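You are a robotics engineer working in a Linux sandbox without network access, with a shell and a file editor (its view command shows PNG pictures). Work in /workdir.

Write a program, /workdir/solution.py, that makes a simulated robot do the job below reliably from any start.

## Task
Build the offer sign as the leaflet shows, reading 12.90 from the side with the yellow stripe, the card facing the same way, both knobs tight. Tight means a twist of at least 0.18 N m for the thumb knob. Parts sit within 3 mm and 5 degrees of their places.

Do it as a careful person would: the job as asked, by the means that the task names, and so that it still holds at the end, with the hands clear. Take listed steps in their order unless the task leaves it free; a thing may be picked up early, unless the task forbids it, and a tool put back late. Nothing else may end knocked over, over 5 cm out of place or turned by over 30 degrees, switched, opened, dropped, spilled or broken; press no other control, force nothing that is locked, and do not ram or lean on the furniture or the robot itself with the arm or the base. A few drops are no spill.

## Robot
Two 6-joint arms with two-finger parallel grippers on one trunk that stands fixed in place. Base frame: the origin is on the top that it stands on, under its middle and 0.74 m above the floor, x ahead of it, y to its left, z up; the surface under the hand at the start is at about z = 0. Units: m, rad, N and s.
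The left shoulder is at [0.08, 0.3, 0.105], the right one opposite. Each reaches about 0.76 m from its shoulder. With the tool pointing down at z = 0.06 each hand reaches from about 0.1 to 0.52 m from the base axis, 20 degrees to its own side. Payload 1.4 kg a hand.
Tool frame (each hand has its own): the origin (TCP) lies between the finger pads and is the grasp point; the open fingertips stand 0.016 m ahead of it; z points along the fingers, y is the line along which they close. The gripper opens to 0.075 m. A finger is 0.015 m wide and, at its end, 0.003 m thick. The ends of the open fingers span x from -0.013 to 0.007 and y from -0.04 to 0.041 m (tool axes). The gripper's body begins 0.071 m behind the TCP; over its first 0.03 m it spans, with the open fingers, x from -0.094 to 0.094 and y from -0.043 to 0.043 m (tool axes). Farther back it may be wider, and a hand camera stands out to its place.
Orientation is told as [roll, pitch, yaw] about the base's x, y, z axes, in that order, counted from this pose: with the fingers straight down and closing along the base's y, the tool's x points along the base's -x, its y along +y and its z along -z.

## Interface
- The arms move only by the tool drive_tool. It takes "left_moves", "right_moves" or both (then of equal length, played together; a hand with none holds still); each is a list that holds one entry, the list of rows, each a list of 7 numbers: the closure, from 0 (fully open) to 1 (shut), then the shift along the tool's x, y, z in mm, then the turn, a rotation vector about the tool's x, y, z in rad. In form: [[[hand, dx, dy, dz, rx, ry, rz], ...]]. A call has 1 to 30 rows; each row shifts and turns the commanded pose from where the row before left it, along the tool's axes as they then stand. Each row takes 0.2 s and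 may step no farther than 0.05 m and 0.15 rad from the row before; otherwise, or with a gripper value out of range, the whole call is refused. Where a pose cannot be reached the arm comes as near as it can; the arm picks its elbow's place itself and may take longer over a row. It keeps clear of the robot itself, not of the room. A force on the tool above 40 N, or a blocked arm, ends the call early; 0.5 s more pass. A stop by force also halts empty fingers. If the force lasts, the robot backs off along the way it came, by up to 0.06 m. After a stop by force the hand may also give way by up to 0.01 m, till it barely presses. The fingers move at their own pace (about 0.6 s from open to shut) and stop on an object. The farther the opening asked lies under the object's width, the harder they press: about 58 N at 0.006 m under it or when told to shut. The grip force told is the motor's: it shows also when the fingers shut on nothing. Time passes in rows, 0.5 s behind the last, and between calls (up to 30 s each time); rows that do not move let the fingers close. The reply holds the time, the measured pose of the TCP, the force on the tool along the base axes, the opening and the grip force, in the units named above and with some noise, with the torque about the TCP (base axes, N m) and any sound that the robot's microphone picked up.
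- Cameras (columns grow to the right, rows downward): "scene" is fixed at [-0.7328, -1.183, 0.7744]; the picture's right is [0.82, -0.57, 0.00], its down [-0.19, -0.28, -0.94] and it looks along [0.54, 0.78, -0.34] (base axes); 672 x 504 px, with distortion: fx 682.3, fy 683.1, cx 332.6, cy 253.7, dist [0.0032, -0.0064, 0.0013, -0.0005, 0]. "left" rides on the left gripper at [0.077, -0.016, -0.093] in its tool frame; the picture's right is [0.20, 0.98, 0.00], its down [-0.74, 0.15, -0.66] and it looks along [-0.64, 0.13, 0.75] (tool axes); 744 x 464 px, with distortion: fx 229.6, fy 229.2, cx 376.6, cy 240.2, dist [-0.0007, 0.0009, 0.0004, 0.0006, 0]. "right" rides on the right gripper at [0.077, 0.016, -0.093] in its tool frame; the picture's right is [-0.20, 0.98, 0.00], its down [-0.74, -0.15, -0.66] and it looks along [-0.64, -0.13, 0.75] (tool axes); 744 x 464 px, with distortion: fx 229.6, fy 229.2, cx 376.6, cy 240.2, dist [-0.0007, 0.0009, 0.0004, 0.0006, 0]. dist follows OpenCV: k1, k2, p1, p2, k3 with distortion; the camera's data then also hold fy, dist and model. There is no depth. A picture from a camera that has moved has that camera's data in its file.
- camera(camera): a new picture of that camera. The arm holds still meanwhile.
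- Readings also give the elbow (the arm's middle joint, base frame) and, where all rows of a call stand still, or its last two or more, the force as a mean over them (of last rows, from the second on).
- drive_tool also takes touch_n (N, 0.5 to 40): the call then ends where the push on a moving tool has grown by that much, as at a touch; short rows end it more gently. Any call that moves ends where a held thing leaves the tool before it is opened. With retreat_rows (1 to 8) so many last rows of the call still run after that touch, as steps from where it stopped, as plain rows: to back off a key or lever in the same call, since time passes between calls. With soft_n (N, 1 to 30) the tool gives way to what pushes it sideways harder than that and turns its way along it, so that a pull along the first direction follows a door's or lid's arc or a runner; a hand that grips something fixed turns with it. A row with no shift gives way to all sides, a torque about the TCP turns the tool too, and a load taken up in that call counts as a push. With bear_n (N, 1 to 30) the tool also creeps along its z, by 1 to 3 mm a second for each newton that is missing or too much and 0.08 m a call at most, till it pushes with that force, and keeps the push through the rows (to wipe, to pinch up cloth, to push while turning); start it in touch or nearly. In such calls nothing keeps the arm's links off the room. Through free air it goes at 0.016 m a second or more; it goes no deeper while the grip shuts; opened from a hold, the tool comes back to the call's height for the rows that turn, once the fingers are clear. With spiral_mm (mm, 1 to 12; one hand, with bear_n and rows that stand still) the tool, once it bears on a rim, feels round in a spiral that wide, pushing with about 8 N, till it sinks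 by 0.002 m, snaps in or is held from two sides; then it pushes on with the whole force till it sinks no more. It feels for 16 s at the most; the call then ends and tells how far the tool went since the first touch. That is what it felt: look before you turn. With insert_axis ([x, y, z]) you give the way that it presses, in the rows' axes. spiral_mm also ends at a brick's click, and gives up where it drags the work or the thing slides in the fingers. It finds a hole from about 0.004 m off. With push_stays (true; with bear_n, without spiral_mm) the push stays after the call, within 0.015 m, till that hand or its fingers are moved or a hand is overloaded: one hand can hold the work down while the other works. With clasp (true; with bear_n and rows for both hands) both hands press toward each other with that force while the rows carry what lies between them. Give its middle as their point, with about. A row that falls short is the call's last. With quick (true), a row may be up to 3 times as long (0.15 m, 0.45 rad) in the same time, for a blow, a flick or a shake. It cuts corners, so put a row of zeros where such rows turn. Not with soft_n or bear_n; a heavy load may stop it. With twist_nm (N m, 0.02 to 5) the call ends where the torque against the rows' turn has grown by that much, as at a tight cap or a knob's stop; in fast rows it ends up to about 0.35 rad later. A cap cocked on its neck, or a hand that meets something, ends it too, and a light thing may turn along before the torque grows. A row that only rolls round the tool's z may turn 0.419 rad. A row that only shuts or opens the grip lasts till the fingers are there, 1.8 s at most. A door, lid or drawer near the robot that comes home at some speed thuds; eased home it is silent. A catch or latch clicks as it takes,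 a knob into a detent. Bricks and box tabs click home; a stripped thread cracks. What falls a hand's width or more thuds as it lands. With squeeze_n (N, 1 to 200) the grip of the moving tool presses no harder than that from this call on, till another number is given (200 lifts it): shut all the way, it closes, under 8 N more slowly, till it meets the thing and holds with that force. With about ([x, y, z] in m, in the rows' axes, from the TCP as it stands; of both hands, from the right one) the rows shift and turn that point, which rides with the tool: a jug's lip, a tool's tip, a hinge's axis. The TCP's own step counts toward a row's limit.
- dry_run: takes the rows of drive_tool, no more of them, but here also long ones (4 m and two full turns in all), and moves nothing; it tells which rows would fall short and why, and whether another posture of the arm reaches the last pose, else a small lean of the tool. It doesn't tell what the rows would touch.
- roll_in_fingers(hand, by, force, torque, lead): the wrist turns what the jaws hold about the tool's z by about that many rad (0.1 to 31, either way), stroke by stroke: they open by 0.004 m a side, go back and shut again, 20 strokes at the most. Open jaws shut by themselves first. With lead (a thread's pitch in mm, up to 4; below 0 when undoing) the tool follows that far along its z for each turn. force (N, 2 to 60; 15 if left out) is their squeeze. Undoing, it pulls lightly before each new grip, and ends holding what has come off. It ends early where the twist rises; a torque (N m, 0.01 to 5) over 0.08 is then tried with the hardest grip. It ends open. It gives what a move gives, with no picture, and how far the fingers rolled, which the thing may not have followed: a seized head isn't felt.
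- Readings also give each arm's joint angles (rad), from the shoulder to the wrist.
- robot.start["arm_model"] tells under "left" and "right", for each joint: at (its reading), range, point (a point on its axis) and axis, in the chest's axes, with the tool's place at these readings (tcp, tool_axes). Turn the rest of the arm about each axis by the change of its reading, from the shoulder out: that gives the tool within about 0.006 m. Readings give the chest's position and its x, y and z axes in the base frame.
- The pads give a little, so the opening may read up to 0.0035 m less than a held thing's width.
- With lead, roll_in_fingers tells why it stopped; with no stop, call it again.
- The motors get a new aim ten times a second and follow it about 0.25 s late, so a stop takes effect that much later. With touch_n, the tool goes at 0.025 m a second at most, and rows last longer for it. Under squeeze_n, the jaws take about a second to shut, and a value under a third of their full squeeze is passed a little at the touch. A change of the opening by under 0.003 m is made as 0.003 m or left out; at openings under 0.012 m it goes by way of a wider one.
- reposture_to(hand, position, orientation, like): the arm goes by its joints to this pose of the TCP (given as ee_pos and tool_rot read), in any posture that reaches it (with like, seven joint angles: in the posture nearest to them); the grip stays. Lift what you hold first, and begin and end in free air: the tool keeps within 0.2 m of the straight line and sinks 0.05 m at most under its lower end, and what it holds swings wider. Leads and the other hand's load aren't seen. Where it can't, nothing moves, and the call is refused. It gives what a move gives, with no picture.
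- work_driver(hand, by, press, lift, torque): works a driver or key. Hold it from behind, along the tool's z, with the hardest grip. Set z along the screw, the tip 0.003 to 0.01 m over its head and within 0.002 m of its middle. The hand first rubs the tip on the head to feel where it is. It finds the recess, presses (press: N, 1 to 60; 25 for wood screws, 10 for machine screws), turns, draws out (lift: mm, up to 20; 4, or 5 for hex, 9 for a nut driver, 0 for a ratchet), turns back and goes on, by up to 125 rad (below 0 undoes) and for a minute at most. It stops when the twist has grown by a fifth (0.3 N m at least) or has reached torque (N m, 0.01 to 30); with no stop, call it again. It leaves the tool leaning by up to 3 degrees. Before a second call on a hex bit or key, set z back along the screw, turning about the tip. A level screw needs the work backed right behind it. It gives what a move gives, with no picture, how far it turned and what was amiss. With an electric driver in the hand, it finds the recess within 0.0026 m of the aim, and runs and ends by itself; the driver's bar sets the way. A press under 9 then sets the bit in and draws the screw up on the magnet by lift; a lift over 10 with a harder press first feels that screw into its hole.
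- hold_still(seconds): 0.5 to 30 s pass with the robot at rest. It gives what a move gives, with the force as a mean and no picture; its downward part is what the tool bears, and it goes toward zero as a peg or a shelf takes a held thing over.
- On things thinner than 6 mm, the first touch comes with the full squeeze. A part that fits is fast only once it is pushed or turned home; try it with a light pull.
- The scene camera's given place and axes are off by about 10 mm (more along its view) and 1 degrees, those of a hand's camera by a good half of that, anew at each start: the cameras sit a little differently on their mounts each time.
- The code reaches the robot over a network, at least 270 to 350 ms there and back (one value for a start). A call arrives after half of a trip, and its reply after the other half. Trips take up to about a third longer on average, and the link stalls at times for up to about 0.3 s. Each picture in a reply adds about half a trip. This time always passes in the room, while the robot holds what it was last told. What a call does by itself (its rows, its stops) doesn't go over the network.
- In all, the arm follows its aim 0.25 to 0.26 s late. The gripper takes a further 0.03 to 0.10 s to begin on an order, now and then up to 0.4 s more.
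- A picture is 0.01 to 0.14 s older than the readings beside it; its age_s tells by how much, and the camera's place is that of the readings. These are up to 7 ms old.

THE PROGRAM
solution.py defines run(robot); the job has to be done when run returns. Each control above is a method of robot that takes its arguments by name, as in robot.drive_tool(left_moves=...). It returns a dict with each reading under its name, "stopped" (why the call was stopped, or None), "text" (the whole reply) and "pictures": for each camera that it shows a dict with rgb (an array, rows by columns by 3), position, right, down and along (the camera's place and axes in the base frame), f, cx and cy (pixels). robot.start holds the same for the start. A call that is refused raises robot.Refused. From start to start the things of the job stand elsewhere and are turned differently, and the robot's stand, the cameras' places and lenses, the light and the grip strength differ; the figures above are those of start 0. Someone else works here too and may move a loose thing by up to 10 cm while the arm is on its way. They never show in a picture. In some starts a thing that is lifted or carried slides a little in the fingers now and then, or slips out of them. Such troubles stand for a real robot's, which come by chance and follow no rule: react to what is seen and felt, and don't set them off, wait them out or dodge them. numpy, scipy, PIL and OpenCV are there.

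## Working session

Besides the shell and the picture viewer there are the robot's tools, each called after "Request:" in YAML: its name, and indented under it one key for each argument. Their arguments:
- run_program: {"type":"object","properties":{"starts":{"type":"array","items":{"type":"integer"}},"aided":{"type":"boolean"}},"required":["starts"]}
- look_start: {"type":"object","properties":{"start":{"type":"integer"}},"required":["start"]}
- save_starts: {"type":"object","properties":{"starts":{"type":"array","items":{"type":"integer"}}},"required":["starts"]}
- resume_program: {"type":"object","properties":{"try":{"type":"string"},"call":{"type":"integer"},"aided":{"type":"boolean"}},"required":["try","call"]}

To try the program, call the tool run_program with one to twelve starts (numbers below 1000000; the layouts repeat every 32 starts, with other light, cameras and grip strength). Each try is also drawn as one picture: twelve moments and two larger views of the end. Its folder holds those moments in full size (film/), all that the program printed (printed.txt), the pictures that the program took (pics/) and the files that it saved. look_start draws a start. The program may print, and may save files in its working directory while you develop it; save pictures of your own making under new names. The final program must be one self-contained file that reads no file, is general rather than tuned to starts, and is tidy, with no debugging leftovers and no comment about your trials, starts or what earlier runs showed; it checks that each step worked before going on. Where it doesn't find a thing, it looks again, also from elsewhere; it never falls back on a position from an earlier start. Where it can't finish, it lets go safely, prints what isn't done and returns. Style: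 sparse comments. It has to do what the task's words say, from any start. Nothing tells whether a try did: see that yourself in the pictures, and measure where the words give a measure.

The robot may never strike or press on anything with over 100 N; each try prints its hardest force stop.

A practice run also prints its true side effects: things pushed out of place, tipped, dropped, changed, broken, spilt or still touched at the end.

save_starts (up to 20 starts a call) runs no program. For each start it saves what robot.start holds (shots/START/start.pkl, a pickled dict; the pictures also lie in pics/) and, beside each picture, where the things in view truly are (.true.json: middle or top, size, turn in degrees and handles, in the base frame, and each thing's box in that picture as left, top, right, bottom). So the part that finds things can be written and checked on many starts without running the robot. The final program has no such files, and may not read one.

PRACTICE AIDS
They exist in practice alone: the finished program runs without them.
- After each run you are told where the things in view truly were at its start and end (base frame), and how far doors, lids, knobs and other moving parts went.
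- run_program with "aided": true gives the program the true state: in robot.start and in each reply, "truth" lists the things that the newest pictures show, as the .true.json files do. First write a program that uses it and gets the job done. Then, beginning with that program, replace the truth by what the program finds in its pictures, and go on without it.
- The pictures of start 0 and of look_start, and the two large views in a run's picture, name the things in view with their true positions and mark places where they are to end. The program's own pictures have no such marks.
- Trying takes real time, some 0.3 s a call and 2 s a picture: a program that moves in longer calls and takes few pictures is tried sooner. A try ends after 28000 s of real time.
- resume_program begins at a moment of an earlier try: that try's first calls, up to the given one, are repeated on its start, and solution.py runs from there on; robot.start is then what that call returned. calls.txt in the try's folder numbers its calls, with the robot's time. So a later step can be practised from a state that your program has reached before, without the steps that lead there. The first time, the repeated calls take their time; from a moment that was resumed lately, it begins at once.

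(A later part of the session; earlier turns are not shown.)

```bash
cd /workdir && export OMP_NUM_THREADS=1 && python - <<'E'
import sys;sys.path.insert(0,'tools')
from ed import *
rep('k','''np.array([3.2, 5, 7]) * MM - half[2])
''','''np.array([3.2, 5, 7]) * MM - half[2])
            yield rot(0, QUARTER), centre, half[[0, 2, 1]], grid(np.linspace(-0.087, 0.087, 7), [0], [-0.004, 0.004])
''')
rep('/workdir/dev/common.py',"            if odd: print('ODD',self.n,odd)","            if odd: say('ODD',self.n,odd)")
E
cat > dev/r_flip.py <<'E'
def step_once(job,thing,seats):
    job.trusted,job.tried=set(),[]
    for _ in range(3):
        try:
            if thing.arm: job.put_away(thing.arm)
            plan=job.plan(thing,seats,True)
            note('plan %s'%(plan and type(plan.seat).__name__),None if plan is None else [plan.cost,plan.arm.side],thing)
            if plan is None: return
            job.fetch(thing,plan);job.carry(thing,plan,[]);return
        except Trouble as e:
            note('trouble: %s'%e,None,thing);say(traceback.format_exc())
            if isinstance(e,Astray): return
def run(robot):
    robot=Rec(robot);job=JOB[0]=Builder(robot)
    job.find_parts();dump(job,'s0.pkl')
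    one=[t for t in job.tiles if t.name[-1]=='1'][0]
    work=[(r,rail_seats(job.base,r.shape,[0,.06])) for r in job.rails[::-1]]+[(job.knobs[0],knob_seats(job.base,.1)),(one,[Seat(job.base,place(one.shape))])]
    for i,(thing,seats) in enumerate(work):
        try:
            say('=====',thing.name)
            thing.T=thing.T@frame(R=rot(0,np.pi)) if thing.shape is not KNOB else thing.T
            if thing.shape is KNOB:
                old=globals()['stances_of'];globals()['stances_of']=lambda s:(HALF_TURNS[1:3],HALF_TURNS[1:3])
                try:
                    g=grasps_of(KNOB);fetch={a:g.costs+job.hold_costs(a,thing,lifted(thing.T)) for a in job.arms}
                    plan=next(filter(None,(job.best_plan(thing,o) for o in job.meeting_options(thing,fetch,{a:g.costs+np.inf for a in job.arms}))))
                    job.fetch(thing,plan);job.carry(thing,plan,[])
                finally: globals()['stances_of']=old
            else: step_once(job,thing,seats)
            job.tumbled.add(thing);job.relocate([thing],[]);dump(job,'down%d.pkl'%i);say('UP',thing.T[2,2])
            if thing is one: job.read_again(one);say('UP',thing.T[2,2])
            if thing.T[2,2]>.9: thing.T=thing.T@frame(R=rot(0,np.pi))
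            step_once(job,thing,seats)
            if i<2: job.relocate([thing],[]);dump(job,'up%d.pkl'%i);say('UP',thing.T[2,2])
        except Exception as e:
            print('FAILED',thing.name,repr(e));say(traceback.format_exc());job.clear_hands()
    job.clear_hands();print('calls',robot.n,'cpu',time.process_time())
E
python dev/lying.py rail 1 27; python tools/build.py dev/common.py dev/r_flip.py
```

```text
1 10s [-170.0, -90.0] z[-0.  0. -1.] > AIR l1.1 w24/24 tips [-11.   0.  -3.] [-88.   0.  -5.] angle 117 room 34 at [ 0.23 -0.    0.26]
1 10s [140.0, -90.0] z[-0.  0. -1.] > AIR r1.2 w24/24 tips [-44.   0.  -3.] [-88.   0.  -3.] angle 127 room 37 at [0.23 0.   0.31]
1 10s [-230.0, -60.0] z[0. 1. 0.] > AIR l0.7 w20/24 tips [ 0. -4.  0.] [-88.   0.  -3.] angle 90 room 61 at [ 0.25 -0.01  0.32]
1 9s [200.0, 90.0] z[ 0. -1. -0.] > AIR r0.7 w20/24 tips [ 0.  4. -0.] [-88.   0.  -5.] angle 103 room 66 at [ 0.28 -0.02  0.23]
27 12s [-170.0, -0.0] z[0. 1. 0.] > AIR r0.8 w20/24 tips [ 0. -4.  0.] [99.  0. -3.] angle 90 room 46 at [ 0.25 -0.05  0.2 ]
27 12s [-220.0, -70.0] z[0. 1. 0.] > AIR r0.8 w20/24 tips [ 0. -4.  0.] [88.  0. -5.] angle 109 room 72 at [ 0.23 -0.02  0.19]
27 11s [-210.0, 60.0] z[0. 1. 0.] > AIR r0.9 w20/24 tips [ 0. -4.  0.] [88.  0. -5.] angle 107 room 72 at [ 0.25 -0.01  0.34]
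27 11s [200.0, 70.0] z[-0.  1. -0.] > AIR r0.9 w20/24 tips [-29.  -4.   0.] [88.  0. -5.] angle 101 room 80 at [ 0.26 -0.02  0.37]
```

Request:
run_program:
  starts: [1]
  aided: true

```text
start 1: the program ran to its end; ended at 848 s after 214 calls; force stops 0; side effects: none; picture: runs/031_start1/film.png
truly, at the start (base frame, m): tile rail middle [0.493, 0.174, 0.007], turned 86.0 degrees; card rail middle [0.317, 0.245, 0.01], turned -54.0 degrees; top rail middle [0.435, 0.208, 0.006], turned -86.0 degrees; sign post middle [0.425, -0.038, 0.091], turned -87.0 degrees; sign post middle [0.429, -0.098, 0.091], turned -87.0 degrees; offer card middle [0.471, -0.066, 0.043], turned -87.0 degrees; figure one tile middle [0.267, -0.393, 0.025], turned -148.0 degrees; figure two tile middle [0.353, -0.216, 0.025], turned -6.0 degrees; decimal point tile middle [0.239, -0.23, 0.025], turned -120.0 degrees; figure nine tile middle [0.425, -0.326, 0.025], turned -134.0 degrees; figure zero tile middle [0.395, -0.381, 0.025], turned 13.0 degrees; thumb knob middle [0.154, 0.312, 0.01], turned -22.0 degrees; thumb knob middle [0.083, 0.077, 0.01], turned 121.0 degrees; figure three tile middle [0.315, -0.4, 0.025], turned -86.0 degrees; figure six tile middle [0.235, -0.33, 0.025], turned -92.0 degrees; offer sign leaflet middle [0.618, -0.289, 0.133], turned -88.0 degrees
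truly, at the end (base frame, m): tile rail middle [0.493, 0.174, 0.007], turned 86.0 degrees; card rail middle [0.317, 0.245, 0.01], turned -54.0 degrees; top rail middle [0.289, 0.028, 0.02], turned -90.0 degrees; sign post middle [0.425, -0.038, 0.091], turned -87.0 degrees; sign post middle [0.429, -0.098, 0.091], turned -87.0 degrees; offer card middle [0.471, -0.066, 0.043], turned -87.0 degrees; figure one tile middle [0.267, -0.393, 0.025], turned -148.0 degrees; figure two tile middle [0.353, -0.216, 0.025], turned -6.0 degrees; decimal point tile middle [0.239, -0.23, 0.025], turned -120.0 degrees; figure nine tile middle [0.425, -0.326, 0.025], turned -134.0 degrees; figure zero tile middle [0.395, -0.381, 0.025], turned 13.0 degrees; thumb knob middle [0.154, 0.312, 0.01], turned -22.0 degrees; thumb knob middle [0.083, 0.077, 0.01], turned 121.0 degrees; figure three tile middle [0.315, -0.4, 0.025], turned -86.0 degrees; figure six tile middle [0.235, -0.33, 0.025], turned -92.0 degrees; lane divider middle [0.27, -0.699, 0.026], turned -92.0 degrees
FAILED top rail Failure('there is no place to set the top rail down')
Not done: taking the right hand away
FAILED card rail Trouble('no free way for the right arm')
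Not done: taking the right hand away
FAILED tile rail Trouble('no free way for the right arm')
Not done: taking the right hand away
FAILED knob StopIteration()
Not done: taking the right hand away
FAILED tile 1 Trouble('no free way for the right arm')
Not done: taking the right hand away
calls 214 cpu 537.32273832
```

```bash
cd /workdir; sed -n '/===== top rail/,$p' runs/031_start1/log.txt | cut -c1-210 | head -90
```

```text
===== top rail
 127 plan Meeting [0.9555 1.    ] top rail bel [-258.9, 185.7, 6.0] tilt [-1.0, -0.3] yaw -176.0 err [-0.9, 0.7, -0.0] -0.0 t0
 133 check [0.3981 0.9171 1.    ] top rail bel [-259.1, 185.5, 6.0] tilt [-1.0, -0.3] yaw -176.0 err [-1.1, 0.5, -0.0] 0.0 t0
 135 check [0.25   0.8526 0.9916] top rail bel [-259.1, 185.5, 6.0] tilt [-1.0, -0.3] yaw -176.0 err [-1.1, 0.5, -0.0] 0.0 t0
 135 trouble: the top rail is not where it was None top rail bel [-259.1, 185.5, 6.0] tilt [-1.0, -0.3] yaw -176.0 err [-1.1, 0.5, -0.0] 0.0 t0
Traceback (most recent call last):
  File "solution.py", line 2966, in step_once
    job.fetch(thing,plan);job.carry(thing,plan,[]);return
    ~~~~~~~~~^^^^^^^^^^^^
  File "solution.py", line 2239, in fetch
    self.approach(arm, thing, plan.grasp)
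    ~~~~~~~~~~~~~^^^^^^^^^^^^^^^^^^^^^^^^
  File "solution.py", line 2211, in approach
    self.check_table(arm, thing)
    ~~~~~~~~~~~~~~~~^^^^^^^^^^^^
  File "solution.py", line 2198, in check_table
    raise Astray(thing)
<run_path>.Astray: the top rail is not where it was

 152 guess 0
 152 hit top rail [0.427 0.208 0.006] 0.9146
 152 found None top rail bel [-258.6, 185.5, 6.0] tilt [0.5, -0.2] yaw -175.8 err [-0.6, 0.5, -0.0] 0.2 t0
UP 0.9999998532530439
 152 plan Meeting [0.9376 1.    ] top rail bel [-258.6, 185.5, 6.0] tilt [-0.5, 0.2] yaw -175.8 err [-0.6, 0.5, -0.0] 0.2 t0
 156 check [0.3981 0.9128 1.    ] top rail bel [-258.7, 185.5, 6.0] tilt [-0.5, 0.2] yaw -175.8 err [-0.7, 0.5, -0.0] 0.2 t0
 158 check [0.3504 0.7964 0.8898] top rail bel [-258.7, 185.5, 6.0] tilt [-0.5, 0.2] yaw -175.8 err [-0.7, 0.5, -0.0] 0.2 t0
 160 at None top rail bel [-258.7, 185.5, 6.0] tilt [-0.5, 0.3] yaw -175.8 err [-0.7, 0.5, -0.0] 0.2 t0
 161 gap 0.0231
 163 lifted None top rail bel [-259.2, 180.9, 25.4] tilt [-1.9, -33.6] yaw -175.6 err [-1.2, -0.1, 0.4] 0.4 t2 hand [-1.9, -0.0, 17.4]
 168 both [0.3735] top rail bel [-88.5, -18.6, 222.9] tilt [546.4, 679.5] yaw 172.9 err [1.5, 0.4, 1.9] -0.1 t60 hand [1.1, -0.7, 15.6]
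 172 both [0.7624 0.3133] top rail bel [-88.0, -18.4, 223.0] tilt [535.4, 682.3] yaw 173.9 err [2.0, 0.6, 2.0] 0.9 t60 hand [1.1, -0.8, 15.6]
 175 both [0.8077 0.3133] top rail bel [-88.3, -18.3, 222.4] tilt [533.5, 684.9] yaw 174.1 err [1.7, 0.7, 1.4] 1.1 t60 hand [1.1, -0.7, 15.8]
 177 at None top rail bel [-88.4, -18.4, 222.0] tilt [532.4, 685.2] yaw 174.2 err [1.6, 0.6, 1.0] 1.2 t60 hand [0.9, -0.5, 15.5]
 178 gap 0.0231
Traceback (most recent call last):
  File "solution.py", line 2990, in run
    step_once(job,thing,seats)
    ~~~~~~~~~^^^^^^^^^^^^^^^^^
  File "solution.py", line 2966, in step_once
    job.fetch(thing,plan);job.carry(thing,plan,[]);return
                          ~~~~~~~~~^^^^^^^^^^^^^^^
  File "solution.py", line 2688, in carry
    self.put_away(arm)
    ~~~~~~~~~~~~~^^^^^
  File "solution.py", line 2647, in put_away
    raise Failure(f"there is no place to set the {thing.name} down")
<run_path>.Failure: there is no place to set the top rail down

===== card rail
ODD 191 ['every row is in reach']
 191 plan Meeting [0.8279 1.    ] card rail bel [-295.8, 66.5, 10.4] tilt [-0.4, -1.4] yaw -143.6 err [-0.8, -0.5, 0.4] 0.4 t0
 191 trouble: no free way for the right arm None card rail bel [-295.8, 66.5, 10.4] tilt [-0.4, -1.4] yaw -143.6 err [-0.8, -0.5, 0.4] 0.4 t0
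Traceback (most recent call last):
  File "solution.py", line 2966, in step_once
    job.fetch(thing,plan);job.carry(thing,plan,[]);return
    ~~~~~~~~~^^^^^^^^^^^^
  File "solution.py", line 2237, in fetch
    self.park(self.other(arm))
    ~~~~~~~~~^^^^^^^^^^^^^^^^^
  File "solution.py", line 1565, in park
    self.go(arm, mirrored(arm, PARK))
    ~~~~~~~^^^^^^^^^^^^^^^^^^^^^^^^^^
  File "solution.py", line 1550, in go
    self.drive.travel(arm, self.route(arm, q))
                           ~~~~~~~~~~^^^^^^^^
  File "solution.py", line 1331, in route
    raise Trouble(f"no free way for the {arm.name} arm")
<run_path>.Trouble: no free way for the right arm

 191 plan Meeting [0.7084 1.    ] card rail bel [-295.8, 66.5, 10.4] tilt [-0.4, -1.4] yaw -143.6 err [-0.8, -0.5, 0.4] 0.4 t0
 191 trouble: no free way for the right arm None card rail bel [-295.8, 66.5, 10.4] tilt [-0.4, -1.4] yaw -143.6 err [-0.8, -0.5, 0.4] 0.4 t0
Traceback (most recent call last):
  File "solution.py", line 2966, in step_once
    job.fetch(thing,plan);job.carry(thing,plan,[]);return
    ~~~~~~~~~^^^^^^^^^^^^
  File "solution.py", line 2237, in fetch
    self.park(self.other(arm))
    ~~~~~~~~~^^^^^^^^^^^^^^^^^
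  File "solution.py", line 1565, in park
    self.go(arm, mirrored(arm, PARK))
    ~~~~~~~^^^^^^^^^^^^^^^^^^^^^^^^^^
  File "solution.py", line 1550, in go
    self.drive.travel(arm, self.route(arm, q))
                           ~~~~~~~~~~^^^^^^^^
  File "solution.py", line 1331, in route
    raise Trouble(f"no free way for the {arm.name} arm")
<run_path>.Trouble: no free way for the right arm

 191 plan Meeting [0.8207 1.    ] card rail bel [-295.8, 66.5, 10.4] tilt [-0.4, -1.4] yaw -143.6 err [-0.8, -0.5, 0.4] 0.4 t0
 191 trouble: no free way for the right arm None card rail bel [-295.8, 66.5, 10.4] tilt [-0.4, -1.4] yaw -143.6 err [-0.8, -0.5, 0.4] 0.4 t0
```

View /workdir/runs/031_start1/film.png

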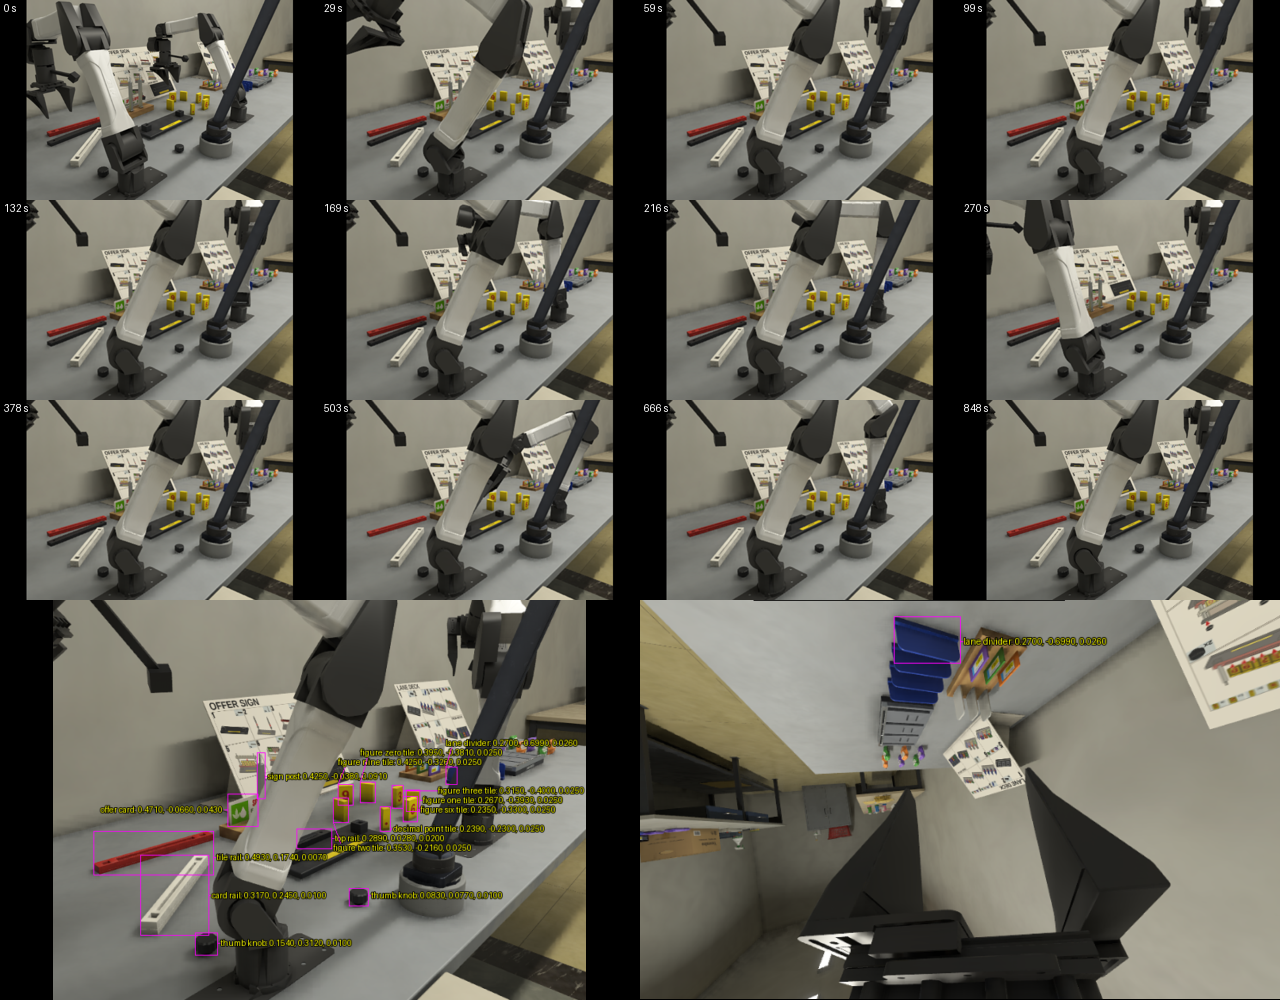

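```bash
cd /workdir && python dev/show.py 031_start1 171 172 174 177; sed -n '165,190p' runs/031_start1/calls.txt
```

```text
165 451.2 s drive_tool
166 453.1 s drive_tool
167 453.5 s camera
168 454.0 s camera
169 455.8 s reposture_to
170 462.7 s drive_tool
171 463.0 s camera
172 463.6 s camera
173 467.1 s drive_tool
174 467.4 s camera
175 468.0 s camera
176 472.1 s drive_tool
177 472.5 s camera
178 475.5 s drive_tool
179 477.4 s drive_tool
180 482.0 s drive_tool
181 483.1 s reposture_to
182 488.6 s drive_tool
183 490.5 s drive_tool
184 503.4 s drive_tool
185 505.6 s drive_tool
186 507.5 s drive_tool
187 508.6 s reposture_to
188 511.9 s drive_tool
189 524.1 s reposture_to
190 525.6 s drive_tool
```

View /workdir/view/a.png

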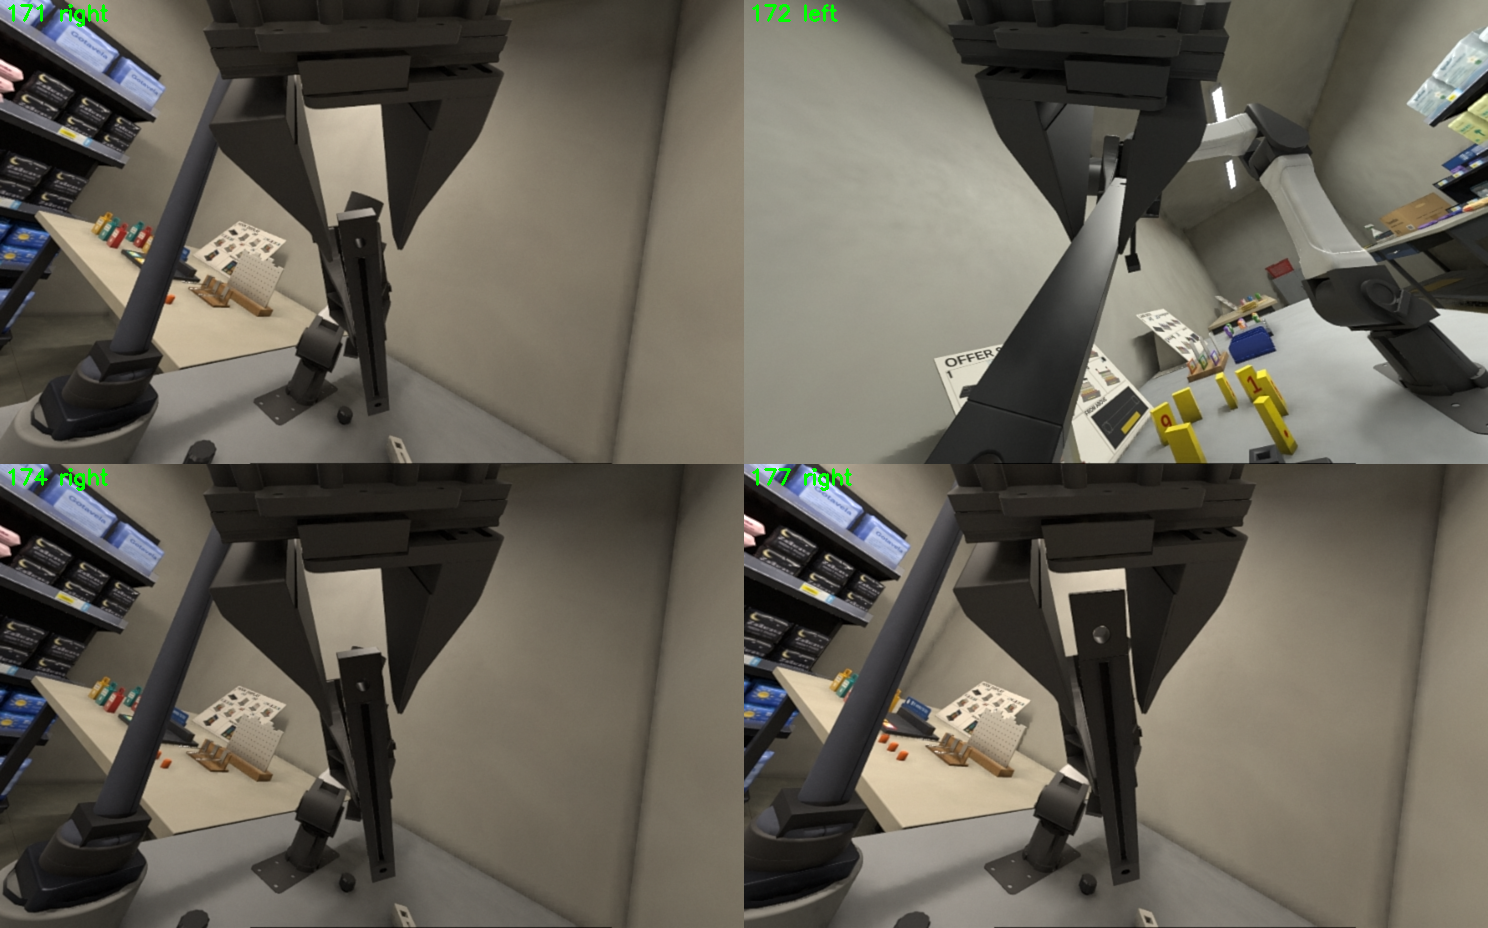

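```bash
cd /workdir && export OMP_NUM_THREADS=1 && for d in runs/02[6-9]* runs/03*; do echo $d $(stat -c %z $d/calls.txt | cut -c9-19) $(tail -1 $d/calls.txt); done; python - <<'E'
import sys;sys.path.insert(0,'tools')
from ed import *
rep('k','''                onward = np.minimum(ahead[taker][second], grasps.costs[second] + rested + 1)
''','''                onward = rested + np.minimum(ahead[taker][second], grasps.costs[second] + 1)
''')
rep('k','so that this can seat it or stand it on the table','so that this can stand it on the table, or seat it too')
rep('r','''        if arm:
            arm.held = None
            self.put(first, was)
''','''        if arm:
            self.unhand(arm, was)
''')
rep('r','''        arm.held = None
        with suppress(Trouble):
            self.drive.line(arm, shifted(arm.tool(), -height * EZ), push=0, touch_n=12)
''','''        with suppress(Trouble):
            self.drive.line(arm, shifted(arm.tool(), -height * EZ), push=0, touch_n=12)
        self.unhand(arm, arm.held.pose())
''')
rep('r','''                if arm.has_lost():
                    arm.held = None
''','''                if arm.has_lost():
                    self.unhand(arm, arm.held.pose())
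''')
rep('m','''    def release(self, arm, T, spread):
        thing, arm.held = arm.held, None
        self.put(thing, T, spread)
''','''    def unhand(self, arm, T, spread=ON_TABLE):
        self.put(arm.held, T, spread)
        arm.held = None

    def release(self, arm, T, spread):
        thing = arm.held
        self.unhand(arm, T, spread)
''')
E
```

```text
runs/026_start0 03 06:05:32 713 311.6 s dry_run
runs/027_start21 03 06:05:50 1128 2626.6 s drive_tool
runs/027_start22 03 06:05:50 1160 2671.2 s drive_tool
runs/027_start23 03 06:05:50 1333 3055.8 s drive_tool
runs/027_start24 03 06:05:50 1026 2459.3 s drive_tool
runs/027_start25 03 06:05:50 1139 2541.9 s drive_tool
runs/027_start26 03 06:05:50 1065 2423.3 s drive_tool
runs/028_start27 03 06:06:20 756 1735.6 s drive_tool
runs/028_start28 03 06:06:20 988 2310.3 s drive_tool
runs/028_start29 03 06:06:20 1087 2438.4 s drive_tool
runs/028_start31 03 06:06:20 1197 2748.7 s drive_tool
runs/028_start36 03 06:06:20 1344 3225.9 s drive_tool
runs/028_start38 03 06:06:20 1620 3819.5 s drive_tool
runs/028_start54 03 06:06:20 1161 2695.2 s drive_tool
runs/028_start55 03 06:06:20 1086 2466.3 s drive_tool
runs/029_start31 03 06:06:26 575 1290.2 s camera
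runs/030_start32 03 08:45:31 1085 2678.8 s drive_tool
runs/030_start39 03 08:44:23 1121 2712.1 s drive_tool
runs/030_start59 03 09:51:50 1747 4699.7 s drive_tool
runs/030_start63 03 08:33:09 1051 2501.5 s drive_tool
runs/030_start68 03 08:31:36 1062 2476.1 s drive_tool
runs/030_start70 03 07:35:13 311 902.1 s drive_tool
runs/031_start1 03 10:33:00 214 848.2 s drive_tool
```

```bash
cd /workdir && export OMP_NUM_THREADS=1 && cat > dev/r_drops.py <<'E'
# forced drops: the fingers open for a moment on the way
DROP=[0];DRNG=[None];NREL=[0]
_travel=Driver.travel
def travel(self,arm,corners):
    if DROP[0] and arm.held and abs(corners[-1]-arm.q).max()>0.3:
        DROP[0]-=1;path=[arm.goal]+list(corners);f=DRNG[0].uniform(0.3,0.9)*len(corners);k=int(f)
        _travel(self,arm,path[1:k+1]+[path[k]+(f-k)*(path[k+1]-path[k])])
        note('DROP',None,arm.held)
        c=float(np.clip(1-(arm.gap+0.004)/FULL_GAP,0,1));w=DRNG[0].choice([-1,1])*0.1;v=DRNG[0].uniform(-.1,.1)
        self.command(arm,moves=[[[1,0,0,-10,w,v,0],[c,0,0,0,w,v,0],[c,0,0,0,-w,-v,0],[c,0,0,0,-w,-v,0],[c,0,0,10,0,0,0]]+[[1,0,0,0,0,0,0]]*7],squeeze_n=200)
    _travel(self,arm,corners)
Driver.travel=travel
_relocate=Builder.relocate
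def relocate(self,things,guesses):
    try: _relocate(self,things,guesses)
    finally:
        self.focus=things[0];dump(self,'rel%d.pkl'%self.drive.robot.n)
        if things[0].T is not None: say('UP',np.round(things[0].T[2,:3],2))
        say('TRUE',[(t['name'],r1(apply(inv(tpose([b for b in self.drive.robot.truth.values() if b['name']=='sign base'][0])),t['centre'])+[0,0,.018]),t.get('tilt')) for t in self.drive.robot.truth.values() if same(things[0],t) and (t.get('tilt') or things[0] not in self.tiles)])
Builder.relocate=relocate
E
cat > dev/r_droptest.py <<'E'
def run(robot):
    robot=Rec(robot);job=JOB[0]=Builder(robot)
    rng=DRNG[0]=np.random.default_rng(int(np.asarray(robot.start['pictures']['scene']['rgb']).sum()))
    job.find_parts();dump(job,'s0.pkl')
    price=[t for t in job.tiles if t.name[-1] in PRICE]
    work=[job.posts[0],*job.rails,price[rng.integers(5)],job.knobs[0]]
    for i in rng.permutation(len(work)):
        thing=work[i]
        if robot.last['clock']>1250: break
        try:
            say('=====',thing.name,robot.last['clock'])
            if not job.in_reach_later(thing) and thing.shape is not POST: continue
            spots=job.free_spots(thing,UPRIGHT,60,shared=True);spots=spots[norm(pos(spots)-pos(thing.T))>.2][:4]
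            if not len(spots): spots=job.free_spots(thing,UPRIGHT,6)
            seats=post_seats(job.base,.1) if thing.shape is POST else [Seat(job.base,inv(job.base.T)@T) for T in spots]
            DROP[0]=1;job.install(thing,seats);job.built.discard(thing);note('END',None,thing);print('ok',thing.name,TILT[0],end='; ')
        except Exception as e:
            print('FAILED',thing.name,repr(e));say(traceback.format_exc());job.focus=thing;dump(job,'fail%d.pkl'%robot.n);job.lost=[];job.clear_hands()
    job.clear_hands();print('cpu',round(time.process_time()))
E
python - <<'E'
import sys;sys.path.insert(0,'tools')
from ed import *
rep('/workdir/dev/common.py',"            self.n+=1;self._t(r)\n","            self.n+=1;self._t(r)\n            if r.get('clock',0)>LIMIT[0]: LIMIT[0]+=300;raise RuntimeError('dev time limit')\n")
rep('/workdir/dev/common.py',"LOOKS=[];","LIMIT=[4000];LOOKS=[];")
rep('/workdir/dev/r_droptest.py',"    robot=Rec(robot);","    LIMIT[0]=1800;robot=Rec(robot);")
E
python tools/build.py dev/common.py dev/r_drops.py dev/r_droptest.py; python -c "
import solution"
```

```text
(no output)
```

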